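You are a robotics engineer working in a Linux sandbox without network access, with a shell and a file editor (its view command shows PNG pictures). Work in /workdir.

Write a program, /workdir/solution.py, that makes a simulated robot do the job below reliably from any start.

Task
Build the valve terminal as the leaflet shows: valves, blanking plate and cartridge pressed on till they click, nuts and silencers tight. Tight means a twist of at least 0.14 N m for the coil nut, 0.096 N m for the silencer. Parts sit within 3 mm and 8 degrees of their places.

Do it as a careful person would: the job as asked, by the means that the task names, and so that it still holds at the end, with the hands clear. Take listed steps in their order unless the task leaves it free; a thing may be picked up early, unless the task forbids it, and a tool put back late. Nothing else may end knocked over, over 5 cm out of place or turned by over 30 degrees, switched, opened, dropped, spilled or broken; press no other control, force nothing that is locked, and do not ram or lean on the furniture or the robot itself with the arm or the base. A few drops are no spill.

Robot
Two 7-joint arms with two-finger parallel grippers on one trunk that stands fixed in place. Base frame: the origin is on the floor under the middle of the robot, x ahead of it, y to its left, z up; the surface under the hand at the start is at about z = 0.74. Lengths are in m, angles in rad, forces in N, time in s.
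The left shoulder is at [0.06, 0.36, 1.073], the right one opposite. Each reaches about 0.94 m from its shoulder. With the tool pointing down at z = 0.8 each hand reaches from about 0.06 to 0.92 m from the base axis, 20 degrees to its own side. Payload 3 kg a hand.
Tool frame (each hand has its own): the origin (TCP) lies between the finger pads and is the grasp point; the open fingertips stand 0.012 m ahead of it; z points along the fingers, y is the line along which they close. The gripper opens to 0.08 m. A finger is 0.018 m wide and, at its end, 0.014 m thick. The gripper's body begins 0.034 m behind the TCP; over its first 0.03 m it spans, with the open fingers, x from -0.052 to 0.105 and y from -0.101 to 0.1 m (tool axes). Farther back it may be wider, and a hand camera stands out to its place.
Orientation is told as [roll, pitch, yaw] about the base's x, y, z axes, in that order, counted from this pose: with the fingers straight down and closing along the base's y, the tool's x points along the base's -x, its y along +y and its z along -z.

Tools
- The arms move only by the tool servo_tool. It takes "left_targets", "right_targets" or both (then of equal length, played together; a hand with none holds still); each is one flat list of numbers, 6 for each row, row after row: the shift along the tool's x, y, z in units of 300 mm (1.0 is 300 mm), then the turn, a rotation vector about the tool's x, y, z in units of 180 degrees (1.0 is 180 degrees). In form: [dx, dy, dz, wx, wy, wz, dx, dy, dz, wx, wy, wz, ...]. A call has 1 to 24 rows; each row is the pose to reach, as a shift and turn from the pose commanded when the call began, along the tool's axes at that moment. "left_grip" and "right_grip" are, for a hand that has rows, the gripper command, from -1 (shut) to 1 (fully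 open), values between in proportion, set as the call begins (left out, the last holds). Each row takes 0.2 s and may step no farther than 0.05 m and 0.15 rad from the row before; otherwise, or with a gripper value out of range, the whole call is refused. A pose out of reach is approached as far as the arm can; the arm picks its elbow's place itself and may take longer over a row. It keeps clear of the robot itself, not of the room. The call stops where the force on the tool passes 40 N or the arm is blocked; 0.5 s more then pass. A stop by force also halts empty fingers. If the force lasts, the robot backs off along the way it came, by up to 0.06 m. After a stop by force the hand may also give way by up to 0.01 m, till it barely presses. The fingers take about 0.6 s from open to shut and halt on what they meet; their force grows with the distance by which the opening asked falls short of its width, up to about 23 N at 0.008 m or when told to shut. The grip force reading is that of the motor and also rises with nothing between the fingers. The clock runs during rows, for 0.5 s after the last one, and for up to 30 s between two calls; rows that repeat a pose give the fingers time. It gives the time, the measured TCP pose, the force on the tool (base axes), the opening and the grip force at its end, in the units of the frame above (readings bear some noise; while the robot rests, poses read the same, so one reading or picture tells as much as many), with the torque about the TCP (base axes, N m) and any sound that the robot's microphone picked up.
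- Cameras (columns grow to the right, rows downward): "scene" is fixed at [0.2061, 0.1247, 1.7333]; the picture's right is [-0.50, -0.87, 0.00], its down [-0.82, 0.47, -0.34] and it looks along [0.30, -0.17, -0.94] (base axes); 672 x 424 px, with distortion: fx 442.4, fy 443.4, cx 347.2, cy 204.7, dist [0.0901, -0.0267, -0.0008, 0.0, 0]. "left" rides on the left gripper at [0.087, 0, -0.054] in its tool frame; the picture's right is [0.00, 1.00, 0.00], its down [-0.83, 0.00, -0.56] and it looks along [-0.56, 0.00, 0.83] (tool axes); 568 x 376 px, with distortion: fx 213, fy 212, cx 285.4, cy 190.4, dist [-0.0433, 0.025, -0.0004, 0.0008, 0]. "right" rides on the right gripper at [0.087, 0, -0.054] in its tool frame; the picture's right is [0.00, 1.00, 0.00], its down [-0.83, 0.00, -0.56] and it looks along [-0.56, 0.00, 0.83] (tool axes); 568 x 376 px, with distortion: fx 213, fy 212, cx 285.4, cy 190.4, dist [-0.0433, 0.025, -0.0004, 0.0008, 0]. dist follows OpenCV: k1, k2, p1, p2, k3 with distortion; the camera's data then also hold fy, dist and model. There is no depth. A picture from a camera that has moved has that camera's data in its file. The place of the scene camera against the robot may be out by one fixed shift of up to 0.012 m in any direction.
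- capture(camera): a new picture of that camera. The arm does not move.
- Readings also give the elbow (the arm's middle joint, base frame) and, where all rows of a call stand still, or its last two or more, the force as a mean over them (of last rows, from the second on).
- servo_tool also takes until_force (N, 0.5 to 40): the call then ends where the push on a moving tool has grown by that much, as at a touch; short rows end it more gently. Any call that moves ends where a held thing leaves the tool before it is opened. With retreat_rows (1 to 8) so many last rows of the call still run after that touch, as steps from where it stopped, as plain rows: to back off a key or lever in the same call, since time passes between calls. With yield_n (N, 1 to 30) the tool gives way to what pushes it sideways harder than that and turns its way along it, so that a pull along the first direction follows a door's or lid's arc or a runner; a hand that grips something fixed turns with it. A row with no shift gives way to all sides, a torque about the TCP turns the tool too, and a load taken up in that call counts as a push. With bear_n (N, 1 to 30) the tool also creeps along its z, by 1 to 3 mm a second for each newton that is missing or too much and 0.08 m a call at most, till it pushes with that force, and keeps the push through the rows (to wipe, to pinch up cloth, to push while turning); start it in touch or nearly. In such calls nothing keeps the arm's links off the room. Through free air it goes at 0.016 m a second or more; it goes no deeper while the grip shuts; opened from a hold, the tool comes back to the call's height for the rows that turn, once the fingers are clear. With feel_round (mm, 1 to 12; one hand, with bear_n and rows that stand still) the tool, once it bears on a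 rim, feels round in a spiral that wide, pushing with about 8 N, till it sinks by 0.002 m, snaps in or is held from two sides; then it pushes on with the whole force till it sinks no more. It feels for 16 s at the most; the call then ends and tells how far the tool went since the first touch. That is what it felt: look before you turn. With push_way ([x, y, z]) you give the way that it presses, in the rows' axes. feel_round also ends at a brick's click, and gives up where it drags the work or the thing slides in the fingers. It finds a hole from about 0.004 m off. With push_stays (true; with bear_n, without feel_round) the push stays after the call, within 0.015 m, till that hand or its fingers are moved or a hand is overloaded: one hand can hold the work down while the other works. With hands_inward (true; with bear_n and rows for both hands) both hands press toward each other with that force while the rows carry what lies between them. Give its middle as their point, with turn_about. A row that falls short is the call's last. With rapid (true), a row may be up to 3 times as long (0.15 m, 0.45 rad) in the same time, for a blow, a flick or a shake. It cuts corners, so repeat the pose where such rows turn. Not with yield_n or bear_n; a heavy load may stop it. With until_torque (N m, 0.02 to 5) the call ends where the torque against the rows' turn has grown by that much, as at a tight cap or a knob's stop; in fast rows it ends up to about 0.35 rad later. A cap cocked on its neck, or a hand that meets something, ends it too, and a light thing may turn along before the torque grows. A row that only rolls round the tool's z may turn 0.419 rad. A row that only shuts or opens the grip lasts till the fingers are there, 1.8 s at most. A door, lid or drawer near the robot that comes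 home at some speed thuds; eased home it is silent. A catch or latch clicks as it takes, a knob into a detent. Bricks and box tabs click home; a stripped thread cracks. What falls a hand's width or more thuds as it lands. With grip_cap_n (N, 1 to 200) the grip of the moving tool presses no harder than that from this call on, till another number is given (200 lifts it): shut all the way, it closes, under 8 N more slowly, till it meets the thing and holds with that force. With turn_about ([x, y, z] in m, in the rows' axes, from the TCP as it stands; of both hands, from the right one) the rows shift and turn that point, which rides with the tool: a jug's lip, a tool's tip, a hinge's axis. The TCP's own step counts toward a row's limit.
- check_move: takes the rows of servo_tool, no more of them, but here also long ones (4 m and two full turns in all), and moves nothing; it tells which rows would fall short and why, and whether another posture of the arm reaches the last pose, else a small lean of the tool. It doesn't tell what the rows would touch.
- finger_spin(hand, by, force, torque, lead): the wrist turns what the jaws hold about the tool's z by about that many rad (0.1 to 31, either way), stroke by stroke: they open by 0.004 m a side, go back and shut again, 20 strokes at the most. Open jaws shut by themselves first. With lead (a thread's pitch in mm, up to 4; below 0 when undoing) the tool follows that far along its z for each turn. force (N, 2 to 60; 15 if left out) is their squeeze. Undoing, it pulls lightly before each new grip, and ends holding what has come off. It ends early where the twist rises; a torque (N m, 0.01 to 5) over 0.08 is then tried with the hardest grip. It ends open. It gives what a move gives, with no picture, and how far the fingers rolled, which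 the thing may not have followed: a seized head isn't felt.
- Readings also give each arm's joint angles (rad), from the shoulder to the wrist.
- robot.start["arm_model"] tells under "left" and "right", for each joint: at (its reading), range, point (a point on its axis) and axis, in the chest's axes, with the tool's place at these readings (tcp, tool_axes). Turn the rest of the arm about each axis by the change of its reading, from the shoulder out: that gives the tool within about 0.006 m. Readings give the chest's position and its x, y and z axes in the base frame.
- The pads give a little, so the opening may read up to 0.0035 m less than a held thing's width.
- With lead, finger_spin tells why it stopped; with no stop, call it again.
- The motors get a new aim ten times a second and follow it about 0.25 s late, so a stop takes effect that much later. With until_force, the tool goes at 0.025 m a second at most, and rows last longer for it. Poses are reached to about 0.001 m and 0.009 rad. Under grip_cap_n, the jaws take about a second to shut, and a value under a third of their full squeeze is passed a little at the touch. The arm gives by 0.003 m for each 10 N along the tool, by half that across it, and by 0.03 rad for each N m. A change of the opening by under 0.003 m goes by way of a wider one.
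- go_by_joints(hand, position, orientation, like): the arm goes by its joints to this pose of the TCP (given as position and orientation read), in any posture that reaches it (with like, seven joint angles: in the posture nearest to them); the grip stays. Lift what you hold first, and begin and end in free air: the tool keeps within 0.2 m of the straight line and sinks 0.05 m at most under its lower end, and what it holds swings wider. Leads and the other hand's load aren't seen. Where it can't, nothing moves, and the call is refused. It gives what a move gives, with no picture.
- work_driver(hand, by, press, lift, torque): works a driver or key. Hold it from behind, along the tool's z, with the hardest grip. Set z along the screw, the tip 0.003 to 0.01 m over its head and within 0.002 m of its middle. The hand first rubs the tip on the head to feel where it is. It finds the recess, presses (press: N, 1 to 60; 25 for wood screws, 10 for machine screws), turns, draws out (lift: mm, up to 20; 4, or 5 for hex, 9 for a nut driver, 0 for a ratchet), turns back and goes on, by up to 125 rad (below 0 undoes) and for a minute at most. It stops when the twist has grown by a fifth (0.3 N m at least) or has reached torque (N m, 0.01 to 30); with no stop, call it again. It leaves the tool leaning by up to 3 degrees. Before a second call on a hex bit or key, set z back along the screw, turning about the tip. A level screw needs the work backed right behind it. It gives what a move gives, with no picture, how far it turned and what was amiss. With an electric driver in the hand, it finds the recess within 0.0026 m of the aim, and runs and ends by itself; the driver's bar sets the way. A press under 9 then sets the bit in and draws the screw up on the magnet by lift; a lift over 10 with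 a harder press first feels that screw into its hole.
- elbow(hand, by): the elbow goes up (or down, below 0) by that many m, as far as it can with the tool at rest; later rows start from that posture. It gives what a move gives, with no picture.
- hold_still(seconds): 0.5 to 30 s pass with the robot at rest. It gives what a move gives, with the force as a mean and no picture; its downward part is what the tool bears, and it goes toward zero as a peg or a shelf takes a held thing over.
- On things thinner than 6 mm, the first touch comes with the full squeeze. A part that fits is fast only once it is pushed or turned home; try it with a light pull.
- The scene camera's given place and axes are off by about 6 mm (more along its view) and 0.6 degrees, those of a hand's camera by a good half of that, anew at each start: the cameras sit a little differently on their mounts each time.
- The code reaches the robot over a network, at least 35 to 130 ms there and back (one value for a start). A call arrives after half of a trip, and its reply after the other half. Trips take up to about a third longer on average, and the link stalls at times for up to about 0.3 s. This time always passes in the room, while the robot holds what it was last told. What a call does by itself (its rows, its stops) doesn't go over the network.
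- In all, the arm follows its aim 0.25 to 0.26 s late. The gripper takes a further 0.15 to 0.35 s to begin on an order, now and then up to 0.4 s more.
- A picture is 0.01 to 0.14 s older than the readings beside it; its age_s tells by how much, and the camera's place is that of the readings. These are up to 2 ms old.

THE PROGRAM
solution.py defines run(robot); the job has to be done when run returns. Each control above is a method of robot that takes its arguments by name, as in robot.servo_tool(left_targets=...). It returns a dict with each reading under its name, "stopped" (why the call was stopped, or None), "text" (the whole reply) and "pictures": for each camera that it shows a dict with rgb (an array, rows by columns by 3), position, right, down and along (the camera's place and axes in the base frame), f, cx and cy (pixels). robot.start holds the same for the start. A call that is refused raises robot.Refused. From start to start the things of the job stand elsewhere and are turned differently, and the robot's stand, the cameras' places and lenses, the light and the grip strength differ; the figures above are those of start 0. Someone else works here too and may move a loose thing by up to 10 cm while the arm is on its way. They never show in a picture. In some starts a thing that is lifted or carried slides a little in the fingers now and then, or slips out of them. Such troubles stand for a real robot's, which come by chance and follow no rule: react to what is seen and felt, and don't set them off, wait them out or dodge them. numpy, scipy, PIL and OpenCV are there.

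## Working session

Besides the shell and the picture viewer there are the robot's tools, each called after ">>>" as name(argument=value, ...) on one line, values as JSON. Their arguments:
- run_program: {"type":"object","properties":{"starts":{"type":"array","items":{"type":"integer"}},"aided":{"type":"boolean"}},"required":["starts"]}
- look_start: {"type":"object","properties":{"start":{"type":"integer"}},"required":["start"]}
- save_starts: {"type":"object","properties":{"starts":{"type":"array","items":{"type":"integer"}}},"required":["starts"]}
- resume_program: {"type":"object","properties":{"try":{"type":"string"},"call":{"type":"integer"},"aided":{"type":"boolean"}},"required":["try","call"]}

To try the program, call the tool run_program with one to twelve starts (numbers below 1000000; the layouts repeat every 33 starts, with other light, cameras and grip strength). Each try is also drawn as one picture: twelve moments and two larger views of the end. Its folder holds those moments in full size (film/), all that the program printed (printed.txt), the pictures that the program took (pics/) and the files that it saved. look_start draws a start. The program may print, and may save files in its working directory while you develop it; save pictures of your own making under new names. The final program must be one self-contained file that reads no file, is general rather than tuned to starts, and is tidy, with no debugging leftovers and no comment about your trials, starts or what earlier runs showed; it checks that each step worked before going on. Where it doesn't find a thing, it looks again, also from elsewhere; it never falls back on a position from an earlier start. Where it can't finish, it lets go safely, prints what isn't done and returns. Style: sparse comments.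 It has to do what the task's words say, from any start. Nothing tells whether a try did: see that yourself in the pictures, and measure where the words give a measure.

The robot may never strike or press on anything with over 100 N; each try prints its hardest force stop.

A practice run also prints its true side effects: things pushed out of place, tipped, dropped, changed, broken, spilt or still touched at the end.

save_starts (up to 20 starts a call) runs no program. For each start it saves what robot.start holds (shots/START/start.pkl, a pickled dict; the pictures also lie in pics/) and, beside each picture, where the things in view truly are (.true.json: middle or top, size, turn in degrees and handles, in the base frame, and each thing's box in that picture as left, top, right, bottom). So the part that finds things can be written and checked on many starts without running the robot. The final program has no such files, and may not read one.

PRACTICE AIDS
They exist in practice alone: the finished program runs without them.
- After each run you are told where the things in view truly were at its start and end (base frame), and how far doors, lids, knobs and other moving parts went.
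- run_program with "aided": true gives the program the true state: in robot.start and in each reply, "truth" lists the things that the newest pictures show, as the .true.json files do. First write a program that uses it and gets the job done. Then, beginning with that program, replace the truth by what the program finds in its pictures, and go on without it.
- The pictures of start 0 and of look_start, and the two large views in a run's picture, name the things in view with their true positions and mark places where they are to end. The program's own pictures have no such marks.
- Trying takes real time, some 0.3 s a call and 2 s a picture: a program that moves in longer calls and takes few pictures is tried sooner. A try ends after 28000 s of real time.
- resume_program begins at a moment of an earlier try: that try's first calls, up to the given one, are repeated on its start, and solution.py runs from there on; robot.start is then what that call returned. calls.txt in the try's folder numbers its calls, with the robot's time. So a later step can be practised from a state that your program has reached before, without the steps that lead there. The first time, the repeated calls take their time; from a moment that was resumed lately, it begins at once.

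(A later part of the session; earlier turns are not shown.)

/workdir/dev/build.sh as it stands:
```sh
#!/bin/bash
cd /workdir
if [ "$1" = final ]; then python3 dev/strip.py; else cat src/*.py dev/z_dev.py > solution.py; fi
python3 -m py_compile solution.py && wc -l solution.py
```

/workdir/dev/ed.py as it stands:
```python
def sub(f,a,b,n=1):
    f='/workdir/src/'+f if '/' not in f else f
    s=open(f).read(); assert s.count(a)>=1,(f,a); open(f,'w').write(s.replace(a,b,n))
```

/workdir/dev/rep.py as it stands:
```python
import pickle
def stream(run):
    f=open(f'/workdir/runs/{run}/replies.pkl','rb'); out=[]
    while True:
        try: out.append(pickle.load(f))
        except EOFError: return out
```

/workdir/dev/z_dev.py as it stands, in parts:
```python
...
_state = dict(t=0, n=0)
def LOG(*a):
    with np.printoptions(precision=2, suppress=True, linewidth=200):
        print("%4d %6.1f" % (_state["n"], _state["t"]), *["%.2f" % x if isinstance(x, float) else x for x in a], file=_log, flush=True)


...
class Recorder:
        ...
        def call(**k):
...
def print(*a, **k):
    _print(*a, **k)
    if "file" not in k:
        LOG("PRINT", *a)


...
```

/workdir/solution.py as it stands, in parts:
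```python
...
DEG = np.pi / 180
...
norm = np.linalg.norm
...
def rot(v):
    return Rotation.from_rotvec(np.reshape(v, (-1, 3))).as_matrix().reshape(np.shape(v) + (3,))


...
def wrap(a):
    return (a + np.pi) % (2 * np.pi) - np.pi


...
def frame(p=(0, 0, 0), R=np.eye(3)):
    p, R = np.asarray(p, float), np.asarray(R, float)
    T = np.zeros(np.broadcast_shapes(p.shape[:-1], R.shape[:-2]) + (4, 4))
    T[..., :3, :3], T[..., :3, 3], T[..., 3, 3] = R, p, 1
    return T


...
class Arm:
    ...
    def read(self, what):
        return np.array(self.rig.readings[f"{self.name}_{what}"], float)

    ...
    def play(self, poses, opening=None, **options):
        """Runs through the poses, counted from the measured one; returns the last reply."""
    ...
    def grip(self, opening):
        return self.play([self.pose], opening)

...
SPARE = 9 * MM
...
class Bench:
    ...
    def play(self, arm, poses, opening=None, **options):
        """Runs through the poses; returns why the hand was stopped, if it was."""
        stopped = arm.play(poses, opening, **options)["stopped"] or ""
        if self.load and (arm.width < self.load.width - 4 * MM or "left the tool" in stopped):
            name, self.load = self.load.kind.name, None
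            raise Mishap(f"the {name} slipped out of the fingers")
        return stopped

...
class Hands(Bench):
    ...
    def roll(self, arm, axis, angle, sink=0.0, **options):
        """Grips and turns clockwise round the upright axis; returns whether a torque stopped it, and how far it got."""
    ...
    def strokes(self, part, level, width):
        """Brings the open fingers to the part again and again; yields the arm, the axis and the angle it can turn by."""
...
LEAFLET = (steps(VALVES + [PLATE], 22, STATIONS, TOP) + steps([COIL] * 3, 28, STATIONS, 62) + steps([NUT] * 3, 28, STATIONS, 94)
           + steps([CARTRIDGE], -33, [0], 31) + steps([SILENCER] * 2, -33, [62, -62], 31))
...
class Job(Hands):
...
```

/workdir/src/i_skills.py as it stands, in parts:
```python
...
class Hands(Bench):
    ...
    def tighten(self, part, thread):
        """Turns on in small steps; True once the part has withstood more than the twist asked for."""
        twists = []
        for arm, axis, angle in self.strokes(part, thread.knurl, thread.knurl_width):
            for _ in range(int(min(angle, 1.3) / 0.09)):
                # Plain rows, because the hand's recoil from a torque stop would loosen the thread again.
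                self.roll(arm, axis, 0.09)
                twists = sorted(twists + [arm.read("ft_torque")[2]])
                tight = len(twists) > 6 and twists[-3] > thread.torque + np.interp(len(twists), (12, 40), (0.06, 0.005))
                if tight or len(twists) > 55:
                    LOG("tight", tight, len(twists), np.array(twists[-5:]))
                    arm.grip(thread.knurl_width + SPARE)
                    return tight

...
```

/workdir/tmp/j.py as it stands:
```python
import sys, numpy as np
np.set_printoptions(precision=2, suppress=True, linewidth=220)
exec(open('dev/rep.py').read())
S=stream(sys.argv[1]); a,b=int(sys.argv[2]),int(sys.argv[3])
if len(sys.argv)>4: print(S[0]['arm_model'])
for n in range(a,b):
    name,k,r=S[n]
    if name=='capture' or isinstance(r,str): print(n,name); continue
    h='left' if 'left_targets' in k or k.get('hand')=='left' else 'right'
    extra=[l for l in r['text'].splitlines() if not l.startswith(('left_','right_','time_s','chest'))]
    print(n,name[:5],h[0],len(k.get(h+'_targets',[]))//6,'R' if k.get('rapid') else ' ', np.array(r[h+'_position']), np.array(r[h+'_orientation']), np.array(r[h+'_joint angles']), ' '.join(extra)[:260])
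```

```bash
cd /workdir && python3 dev/t_curve.py $(cd runs; ls -d 033* 032* 023_start10{35,41,43,44,45,46,48,50,51,52,54,55} 021* 020*) 2>&1 | tail -30; cat dev/t_park.py | head -30; for r in runs/033* runs/032* runs/023* runs/021* runs/020*; do echo -n "$(basename $r | sed s/.*start//):$(grep ' grip ' $r/log.txt | awk '{print $6}' | sort -n | sed -n 3p) "; done
```

```text
coil nut
   -2 n=  9 p50 0.05 p90 0.08 | advancing n= 2 mean 0.085
    0 n= 11 p50 0.06 p90 0.08 | advancing n= 2 mean 0.065
    2 n= 32 p50 0.08 p90 0.12 | advancing n=12 mean 0.088
    4 n= 73 p50 0.07 p90 0.12 | advancing n=19 mean 0.095
    6 n= 91 p50 0.09 p90 0.15 | advancing n=47 mean 0.111
    8 n=135 p50 0.11 p90 0.16 | advancing n=59 mean 0.127
   10 n=304 p50 0.12 p90 0.18 | advancing n=83 mean 0.152
   12 n=749 p50 0.11 p90 0.18 | advancing n=73 mean 0.173
   14 n=711 p50 0.12 p90 0.20 | advancing n=64 mean 0.199
   16 n=411 p50 0.15 p90 0.24 | advancing n=48 mean 0.226
   18 n=188 p50 0.17 p90 0.27 | advancing n=26 mean 0.241
   20 n= 33 p50 0.21 p90 0.29 | advancing n=10 mean 0.275
   22 n=  9 p50 0.25 p90 0.29 | advancing n= 4 mean 0.273
silencer
  -16 n=  9 p50 0.08 p90 0.14 | advancing n= 8 mean 0.074
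  -14 n=  5 p50 0.09 p90 0.13 | advancing n= 4 mean 0.103
  -12 n= 14 p50 0.11 p90 0.15 | advancing n=10 mean 0.114
  -10 n= 38 p50 0.10 p90 0.14 | advancing n=18 mean 0.115
   -8 n= 76 p50 0.10 p90 0.16 | advancing n=33 mean 0.126
   -6 n=115 p50 0.10 p90 0.16 | advancing n=29 mean 0.136
   -4 n= 78 p50 0.11 p90 0.17 | advancing n=31 mean 0.136
   -2 n=129 p50 0.13 p90 0.19 | advancing n=41 mean 0.144
    0 n=589 p50 0.13 p90 0.21 | advancing n=61 mean 0.167


def _run(robot):
    job = Job(robot)
    left, right = job.rig.arms["left"], job.rig.arms["right"]
    job.use(right)
    for p, o, q in (([0.37, -0.14, 0.92], [-0.04, -0.31, -0.27], [1.52, 0.22, -0.73, 2.31, 2.8, -0.5, -1.83]),
                    ([0.41, -0.17, 0.89], [-0.48, 0.8, 2.58], [2.61, 1.53, -1.1, 2.79, 2.44, 0.54, -3.27]),
                    ([0.43, -0.19, 0.95], [0.01, -0.3, -0.22], [1.09, 0.14, -0.52, 2.25, 2.8, -0.5, -2.13])):
        try:
            job.rig.call("go_by_joints", hand="right", position=p, orientation=o, like=q)
            print("set", right.read("joint angles"))
            for _ in range(3):
                try:
                    job.park(right)
                    break
                except Mishap as m:
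                    print(m, right.read("position"))
            print("parked", right.read("joint angles"), right.miss(right.berth))
        except Mishap as m:
            print(m)
2013:24.90 2014:39.80 2015:33.60 2016:23.70 2017:36.70 2018:30.80 2019:29.50 2020:35.50 2021:28.80 2022:23.50 2023:41.60 2035:22.70 2037:20.70 2041:39.70 1035:28.60 1041:22.80 1043:25.60 1044:37.80 1045:23.80 1046:30.70 1048:20.70 1050:27.70 1051:28.90 1052:21.50 1054:21.90 1055:27.50 13:20.50 14:22.60 15:28.50 19:43.80 24:33.90 26:36.60 3:24.60 30:36.70 5:31.50 8:31.70 0:22.70 13:20.80 2:33.60 20:40.70 21:38.70 24:33.70 26:36.70 28:22.50 29:39.70 30:36.70 31:21.70 32:40.60 
```

```bash
cd /workdir && python3 tmp/j.py 033_start2020 49 72 | cut -c1-200; cat > dev/t_more.py <<'E'


def _angle(arm):
    p = arm.read("position")
    def near(test): return min((x for x in _state["truth"] if test(x["name"])), key=lambda x: norm((np.array(x["centre"]) - p)[:2]))["yaw"]
    return near(lambda s: s.endswith("valve")) - near(lambda s: s == "coil nut")


_tighten = Job.tighten
_count = [0]


def tighten(self, part, thread):
    ok = _tighten(self, part, thread)
    order = ["ABCD", "CDAB", "DBCA"][_count[0] % 3]
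    _count[0] += 1
    base, out = _angle(self.arms[0]), []
    for v, (arm, axis, angle) in zip(order, self.strokes(part, thread.knurl, thread.knurl_width)):
        t = []
        if v == "A":
            for _ in range(4):
                self.roll(arm, axis, 0.79); t.append(arm.read("ft_torque")[2])
        if v == "B":
            for _ in range(8):
                self.roll(arm, axis, 0.2); t.append(arm.read("ft_torque")[2])
        if v == "C":
            r = self.rig.call("finger_spin", hand=arm.name, by=1.5, force=60, torque=0.25, lead=1.25)
            LOG("spin", r["text"][:400])
        if v == "D":
            start = arm.pose
            self.play(arm, start @ frame(R=rot(np.linspace(0, 0.8, 24)[:, None] * Z)), 0.0); t.append(arm.read("ft_torque")[2])
        arm.grip(thread.knurl_width + SPARE)
        out.append("%s%+d(%.2f)" % (v, wrap((_angle(arm) - base) * DEG) / DEG + 0.01, max(t, default=0)))
    print(ok, *out)
    return ok


Job.tighten = tighten
Job.build = lambda self: list(itertools.dropwhile(self.persist, LEAFLET[:10]))
E
cat src/*.py dev/z_dev.py dev/t_more.py > solution.py
```

```text
49 servo r 22 R [ 0.6  -0.57  1.15] [-0.    0.01 -0.01] [-0.1   0.06 -0.27  1.8   0.01  1.29 -0.37] right joints allow a turn about the tool's z of: [2.443, -3.142]
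50 servo l 22 R [ 0.33 -0.14  0.84] [0.01 0.79 3.1 ] [ 0.63  0.52  0.62  2.19 -1.6   0.96 -0.73] left joints allow a turn about the tool's z of: [2.793, -2.793]
51 capture
52 servo l 13   [ 0.33 -0.14  0.78] [0.01 0.79 3.1 ] [ 0.68  0.66  0.56  2.14 -1.71  0.98 -0.64] left joints allow a turn about the tool's z of: [2.967, -2.793]
53 servo l 6   [ 0.33 -0.14  0.76] [0.02 0.79 3.11] [ 0.7   0.72  0.53  2.11 -1.76  0.98 -0.59] left joints allow a turn about the tool's z of: [2.967, -2.618]
54 servo l 1   [ 0.33 -0.14  0.76] [0.02 0.79 3.11] [ 0.7   0.72  0.53  2.11 -1.76  0.98 -0.59] left joints allow a turn about the tool's z of: [2.967, -2.618]
55 servo l 24   [0.46 0.07 0.85] [ 0.09 -0.61 -1.68] [ 0.12  0.55  0.15  2.16 -1.98 -0.56  0.68] left joints allow a turn about the tool's z of: [5.061, -1.396]
56 servo l 2   [0.46 0.08 0.85] [-0.   -0.64 -1.57] [-0.04  0.59  0.29  2.12 -2.13 -0.56  0.86] left joints allow a turn about the tool's z of: [5.061, -1.222]
57 capture
58 servo l 13   [0.46 0.08 0.8 ] [-0.   -0.65 -1.56] [-0.12  0.73  0.35  2.12 -2.04 -0.46  0.68] left joints allow a turn about the tool's z of: [5.061, -1.571] stopped in row 13 (left hand): the forc
59 servo l 2   [0.46 0.08 0.8 ] [-0.01 -0.65 -1.56] [-0.13  0.74  0.35  2.12 -2.04 -0.47  0.67] left joints allow a turn about the tool's z of: [5.061, -1.571]
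60 servo l 1   [0.46 0.08 0.8 ] [-0.   -0.65 -1.56] [-0.13  0.74  0.35  2.12 -2.04 -0.47  0.67] left joints allow a turn about the tool's z of: [5.061, -1.571]
61 servo l 3 R [0.46 0.08 0.86] [-0.   -0.65 -1.56] [-0.03  0.57  0.27  2.13 -2.1  -0.58  0.84] left joints allow a turn about the tool's z of: [5.061, -1.222]
62 servo l 13 R [0.46 0.08 0.86] [-0.23 -0.31 -0.89] [ 0.29  0.52  0.09  1.99 -2.54 -0.57  2.08] left hand out of reach, approached as far as the arm can: row 6 (row 6: joint 6, 7 at its end (1 is at 
63 servo l 12 R [0.46 0.08 0.86] [-0.23 -0.29 -0.82] [ 0.38  0.51 -0.01  2.01 -2.47 -0.57  2.09] left hand out of reach, approached as far as the arm can: row 2 (row 2: joint 6, 7 at its end (1 is at 
64 servo l 1   [0.46 0.08 0.86] [-0.23 -0.29 -0.82] [ 0.38  0.51 -0.01  2.01 -2.47 -0.57  2.09] left joints allow a turn about the tool's z of: [5.934, 0.0]
65 servo l 16 R [0.46 0.08 0.87] [-0.22 -0.3  -0.82] [ 0.39  0.47 -0.02  2.03 -2.47 -0.57  2.09] left hand out of reach, approached as far as the arm can: row 1 (row 1: joint 6, 7 at its end (1 is at 
66 servo l 14 R [0.46 0.09 0.87] [-0.22 -0.3  -0.82] [ 0.39  0.47 -0.04  2.03 -2.46 -0.57  2.09] left hand out of reach, approached as far as the arm can: row 1 (row 1: joint 6, 7 at its end (1 is at 
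67 servo l 8   [0.49 0.06 1.05] [-0.12 -0.64 -0.86] [ 0.01  0.13  0.35  2.05 -2.42 -0.57  2.05] left joints allow a turn about the tool's z of: [5.934, 0.0]
68 go_by l 0   [0.64 0.39 1.15] [ 0.   -0.01  0.  ] [-0.16  0.05  0.12  1.8  -0.01  1.28 -0.04] 
69 servo l 17 R [0.46 0.08 0.84] [-0.   -0.01  3.13] [ 0.23  0.28  0.36  2.43 -0.21  0.47 -2.39] left joints allow a turn about the tool's z of: [1.745, -5.411]
70 capture
71 servo l 5   [0.46 0.08 0.82] [-0.   -0.    3.12] [ 0.24  0.34  0.33  2.41 -0.27  0.42 -2.37] left joints allow a turn about the tool's z of: [1.745, -5.411]
```

>>> run_program(starts=[2016,2037,1048,31], aided=true)

```text
start 2016: the program ran to its end; ended at 1004 s after 606 calls; force stops 0; side effects: none; picture: runs/034_start2016/film.png
truly, at the start (base frame, m): solenoid coil middle [0.738, -0.268, 0.764], turned 159.0 degrees; solenoid coil middle [0.644, -0.231, 0.764], turned -21.0 degrees; solenoid coil middle [0.459, -0.099, 0.753], turned 84.0 degrees; red valve middle [0.499, 0.11, 0.781], turned -46.0 degrees; yellow valve middle [0.786, -0.016, 0.781], turned 11.0 degrees; green valve middle [0.772, 0.214, 0.781], turned -108.0 degrees; coil nut middle [0.687, 0.234, 0.754], turned -57.0 degrees; coil nut middle [0.661, 0.174, 0.754], turned 87.0 degrees; coil nut middle [0.586, -0.087, 0.754], turned -36.0 degrees; blanking plate middle [0.524, 0.186, 0.756], turned -145.0 degrees; silencer middle [0.575, 0.127, 0.766], turned -6.0 degrees; silencer middle [0.793, -0.153, 0.766], turned 51.0 degrees; supply cartridge middle [0.514, -0.168, 0.763], turned -144.0 degrees; lab shirt middle [0.607, 0.441, 0.79]; folded lab shirt middle [0.655, -0.494, 0.769], turned -89.0 degrees; folded lab shirt middle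 [0.672, -0.489, 0.749], turned -91.0 degrees
truly, at the end (base frame, m): solenoid coil middle [0.726, -0.015, 0.826], turned -93.0 degrees; solenoid coil middle [0.726, 0.035, 0.826], turned -94.0 degrees; solenoid coil middle [0.726, -0.065, 0.826], turned -92.0 degrees; red valve middle [0.713, 0.035, 0.819], turned -92.0 degrees; yellow valve middle [0.713, -0.015, 0.819], turned -92.0 degrees; green valve middle [0.713, -0.065, 0.819], turned -92.0 degrees; coil nut middle [0.719, -0.065, 0.848], turned -101.0 degrees; coil nut middle [0.719, -0.015, 0.848], turned -84.0 degrees; coil nut middle [0.719, 0.035, 0.848], turned -48.0 degrees; blanking plate middle [0.713, -0.115, 0.795], turned -90.0 degrees; silencer middle [0.575, 0.127, 0.766], turned -6.0 degrees; silencer middle [0.793, -0.153, 0.766], turned 51.0 degrees; supply cartridge middle [0.514, -0.168, 0.763], turned -144.0 degrees; lab shirt middle [0.607, 0.441, 0.79]; folded lab shirt middle [0.655, -0.494, 0.769], turned -89.0 degrees; folded lab shirt middle [0.672, -0.489, 0.749], turned -91.0 degrees
True A+2(0.06) B+2(0.18) C+3(0.00) D+3(0.07)
True C+1(0.00) D+2(0.13) A+2(0.08) B+3(0.22)
True D+1(0.10) B+1(0.19) C+2(0.00) A+3(0.09)
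The valve terminal is built.
sim 1004 s, cpu 32 s, 606 calls

start 2037: the program ran to its end; ended at 1087 s after 667 calls; force stops 0; side effects: none; picture: runs/034_start2037/film.png
truly, at the start (base frame, m): solenoid coil middle [0.802, -0.289, 0.764], turned -55.0 degrees; solenoid coil middle [0.571, -0.269, 0.764], turned 11.0 degrees; solenoid coil middle [0.591, -0.02, 0.764], turned 61.0 degrees; red valve middle [0.5, 0.049, 0.781], turned -98.0 degrees; yellow valve middle [0.499, -0.159, 0.781], turned -149.0 degrees; green valve middle [0.689, 0.116, 0.781], turned 77.0 degrees; coil nut middle [0.779, -0.163, 0.754], turned -151.0 degrees; coil nut middle [0.734, -0.303, 0.754], turned -45.0 degrees; coil nut middle [0.486, 0.168, 0.751], turned 90.0 degrees; blanking plate middle [0.476, -0.038, 0.754], turned -53.0 degrees; silencer middle [0.468, -0.109, 0.759], turned -12.0 degrees; silencer middle [0.666, -0.279, 0.766], turned 130.0 degrees; supply cartridge middle [0.504, -0.265, 0.763], turned 149.0 degrees; folded lab shirt middle [0.655, -0.544, 0.769], turned -89.0 degrees; folded lab shirt middle [0.672, -0.539, 0.749], turned -91.0 degrees; lab shirt middle [0.607, 0.391, 0.79]
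truly, at the end (base frame, m): solenoid coil middle [0.727, -0.116, 0.826], turned -94.0 degrees; solenoid coil middle [0.727, -0.016, 0.826], turned -92.0 degrees; solenoid coil middle [0.726, -0.065, 0.826], turned -93.0 degrees; red valve middle [0.713, -0.015, 0.819], turned -92.0 degrees; yellow valve middle [0.713, -0.065, 0.819], turned -92.0 degrees; green valve middle [0.713, -0.115, 0.819], turned -92.0 degrees; coil nut middle [0.719, -0.065, 0.848], turned 43.0 degrees; coil nut middle [0.719, -0.015, 0.848], turned -143.0 degrees; coil nut middle [0.719, -0.115, 0.848], turned 163.0 degrees; blanking plate middle [0.713, -0.165, 0.795], turned -90.0 degrees; silencer middle [0.468, -0.109, 0.759], turned -12.0 degrees; silencer middle [0.666, -0.279, 0.766], turned 130.0 degrees; supply cartridge middle [0.504, -0.265, 0.763], turned 149.0 degrees; lab shirt middle [0.607, 0.391, 0.79]; folded lab shirt middle [0.655, -0.544, 0.769], turned -89.0 degrees; wash basket middle [0.721, 0.385, 0.77], turned 90.0 degrees
Mishap: the yellow valve slipped out of the fingers.
Mishap: the yellow valve slipped out of the fingers.
Mishap: the green valve slipped out of the fingers.
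Mishap: the blanking plate slipped out of the fingers.
True A+1(0.06) B+1(0.16) C+2(0.00) D+2(0.07)
True C+1(0.00) D+2(0.09) A+2(0.11) B+3(0.14)
Mishap: the coil nut slipped out of the fingers.
True D+1(0.10) B+1(0.14) C+2(0.00) A+3(0.12)
The valve terminal is built.
sim 1087 s, cpu 54 s, 667 calls

start 1048: the program ran to its end; ended at 1083 s after 672 calls; force stops 0; side effects: none; picture: runs/034_start1048/film.png
truly, at the start (base frame, m): solenoid coil middle [0.601, -0.169, 0.764], turned -123.0 degrees; solenoid coil middle [0.552, -0.225, 0.764], turned -82.0 degrees; solenoid coil middle [0.57, -0.101, 0.764], turned -57.0 degrees; red valve middle [0.623, 0.167, 0.781], turned -178.0 degrees; yellow valve middle [0.5, 0.212, 0.781], turned 47.0 degrees; green valve middle [0.563, 0.036, 0.781], turned 0.0 degrees; coil nut middle [0.774, 0.246, 0.754], turned 21.0 degrees; coil nut middle [0.613, -0.223, 0.754], turned 24.0 degrees; coil nut middle [0.699, 0.268, 0.754], turned 138.0 degrees; blanking plate middle [0.568, 0.183, 0.756], turned -83.0 degrees; silencer middle [0.783, 0.114, 0.766], turned -95.0 degrees; silencer middle [0.6, -0.029, 0.766], turned 53.0 degrees; supply cartridge middle [0.52, -0.155, 0.763], turned 115.0 degrees; valve manifold middle [0.691, 0.01, 0.77], turned -90.0 degrees; lab shirt middle [0.607, 0.491, 0.79]; valve kit board middle [0.656, 0.01, 0.748], turned -90.0 degrees
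truly, at the end (base frame, m): solenoid coil middle [0.726, 0.084, 0.826], turned -94.0 degrees; solenoid coil middle [0.725, -0.016, 0.826], turned -93.0 degrees; solenoid coil middle [0.727, 0.035, 0.826], turned -93.0 degrees; red valve middle [0.713, 0.085, 0.819], turned -92.0 degrees; yellow valve middle [0.713, 0.035, 0.819], turned -92.0 degrees; green valve middle [0.713, -0.015, 0.819], turned -92.0 degrees; coil nut middle [0.719, -0.015, 0.848], turned -145.0 degrees; coil nut middle [0.719, 0.035, 0.848], turned -55.0 degrees; coil nut middle [0.719, 0.085, 0.848], turned 110.0 degrees; blanking plate middle [0.713, -0.065, 0.795], turned -90.0 degrees; silencer middle [0.543, -0.043, 0.758], turned 105.0 degrees; silencer middle [0.6, -0.029, 0.766], turned 53.0 degrees; supply cartridge middle [0.52, -0.155, 0.763], turned 115.0 degrees; lab shirt middle [0.607, 0.491, 0.79]; folded lab shirt middle [0.655, -0.444, 0.769], turned -89.0 degrees; folded lab shirt middle [0.672, -0.439, 0.749], turned -91.0 degrees
True A+1(0.19) B+2(0.16) C+3(0.00) D+3(0.14)
True C+1(0.00) D+1(0.15) A+2(0.15) B+3(0.13)
True D+0(0.06) B+1(0.14) C+1(0.00) A+1(0.10)
The valve terminal is built.
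sim 1082 s, cpu 39 s, 672 calls

start 31: the program ran to its end; ended at 1068 s after 646 calls; force stops 0; side effects: none; picture: runs/034_start31/film.png
truly, at the start (base frame, m): solenoid coil middle [0.635, -0.159, 0.764], turned -166.0 degrees; solenoid coil middle [0.476, -0.065, 0.76], turned 126.0 degrees; solenoid coil middle [0.496, -0.211, 0.764], turned -129.0 degrees; red valve middle [0.591, -0.034, 0.781], turned 101.0 degrees; yellow valve middle [0.495, -0.002, 0.781], turned -52.0 degrees; green valve middle [0.795, 0.117, 0.781], turned -65.0 degrees; coil nut middle [0.667, 0.228, 0.754], turned 55.0 degrees; coil nut middle [0.566, 0.221, 0.754], turned -142.0 degrees; coil nut middle [0.733, -0.207, 0.754], turned 168.0 degrees; blanking plate middle [0.505, 0.222, 0.756], turned 23.0 degrees; silencer middle [0.8, -0.047, 0.766], turned -54.0 degrees; silencer middle [0.795, 0.181, 0.766], turned -113.0 degrees; supply cartridge middle [0.548, -0.116, 0.763], turned -47.0 degrees; valve manifold middle [0.691, 0.01, 0.77], turned -90.0 degrees; valve kit board middle [0.656, 0.01, 0.748], turned -90.0 degrees; folded lab shirt middle [0.655, -0.444, 0.769], turned -89.0 degrees
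truly, at the end (base frame, m): solenoid coil middle [0.726, 0.035, 0.826], turned -94.0 degrees; solenoid coil middle [0.726, -0.015, 0.826], turned -92.0 degrees; solenoid coil middle [0.726, 0.084, 0.826], turned -92.0 degrees; red valve middle [0.713, 0.085, 0.819], turned -92.0 degrees; yellow valve middle [0.713, 0.035, 0.819], turned -92.0 degrees; green valve middle [0.713, -0.015, 0.819], turned -92.0 degrees; coil nut middle [0.719, -0.015, 0.848], turned 55.0 degrees; coil nut middle [0.719, 0.035, 0.848], turned -64.0 degrees; coil nut middle [0.719, 0.085, 0.848], turned 71.0 degrees; blanking plate middle [0.713, -0.065, 0.795], turned -91.0 degrees; silencer middle [0.567, -0.181, 0.766], turned -41.0 degrees; silencer middle [0.795, 0.181, 0.766], turned -113.0 degrees; supply cartridge middle [0.548, -0.116, 0.763], turned -48.0 degrees; lab shirt middle [0.607, 0.491, 0.79]; folded lab shirt middle [0.655, -0.444, 0.769], turned -89.0 degrees; folded lab shirt middle [0.672, -0.439, 0.749], turned -91.0 degrees
True A+1(0.12) B+2(0.13) C+2(0.00) D+3(0.07)
True C+1(0.00) D+2(0.09) A+2(0.11) B+3(0.15)
True D+1(0.08) B+2(0.12) C+2(0.00) A+2(0.14)
The valve terminal is built.
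sim 1068 s, cpu 41 s, 646 calls
```

```bash
cd /workdir && grep -A3 " spin " runs/034_start31/log.txt | cut -c1-330 | head -5; grep "STOP" runs/034*/log.txt | grep -v "sank\|left the" | cut -c1-220 | head -4; python3 - <<'E'
exec(open('dev/ed.py').read())
sub('i_skills.py','''            for _ in range(int(min(angle, 1.3) / 0.09)):
''','''            if twists and angle > 1.6:
                # In a weak grip the pads slip; run briskly over the knurl, they still drive the part on.
                self.roll(arm, axis, angle - 1.3)
            for _ in range(int(min(angle, 1.3) / 0.09)):
''')
sub('i_skills.py','twists[-3] > thread.torque + np.interp(len(twists), (12, 40), (0.06, 0.005))','twists[-3] > thread.torque * np.interp(len(twists), (20, 42), (1.55, 1.04))')
E
dev/build.sh
```

```text
 327  564.9 spin time_s: 564.9
left_position: [0.6258, 0.4895, 1.1493]
left_orientation: [0.002, -0.002, -0.003]
left_wrist_force: [0.0, 0.3, -0.3]
--
1933 solution.py
```

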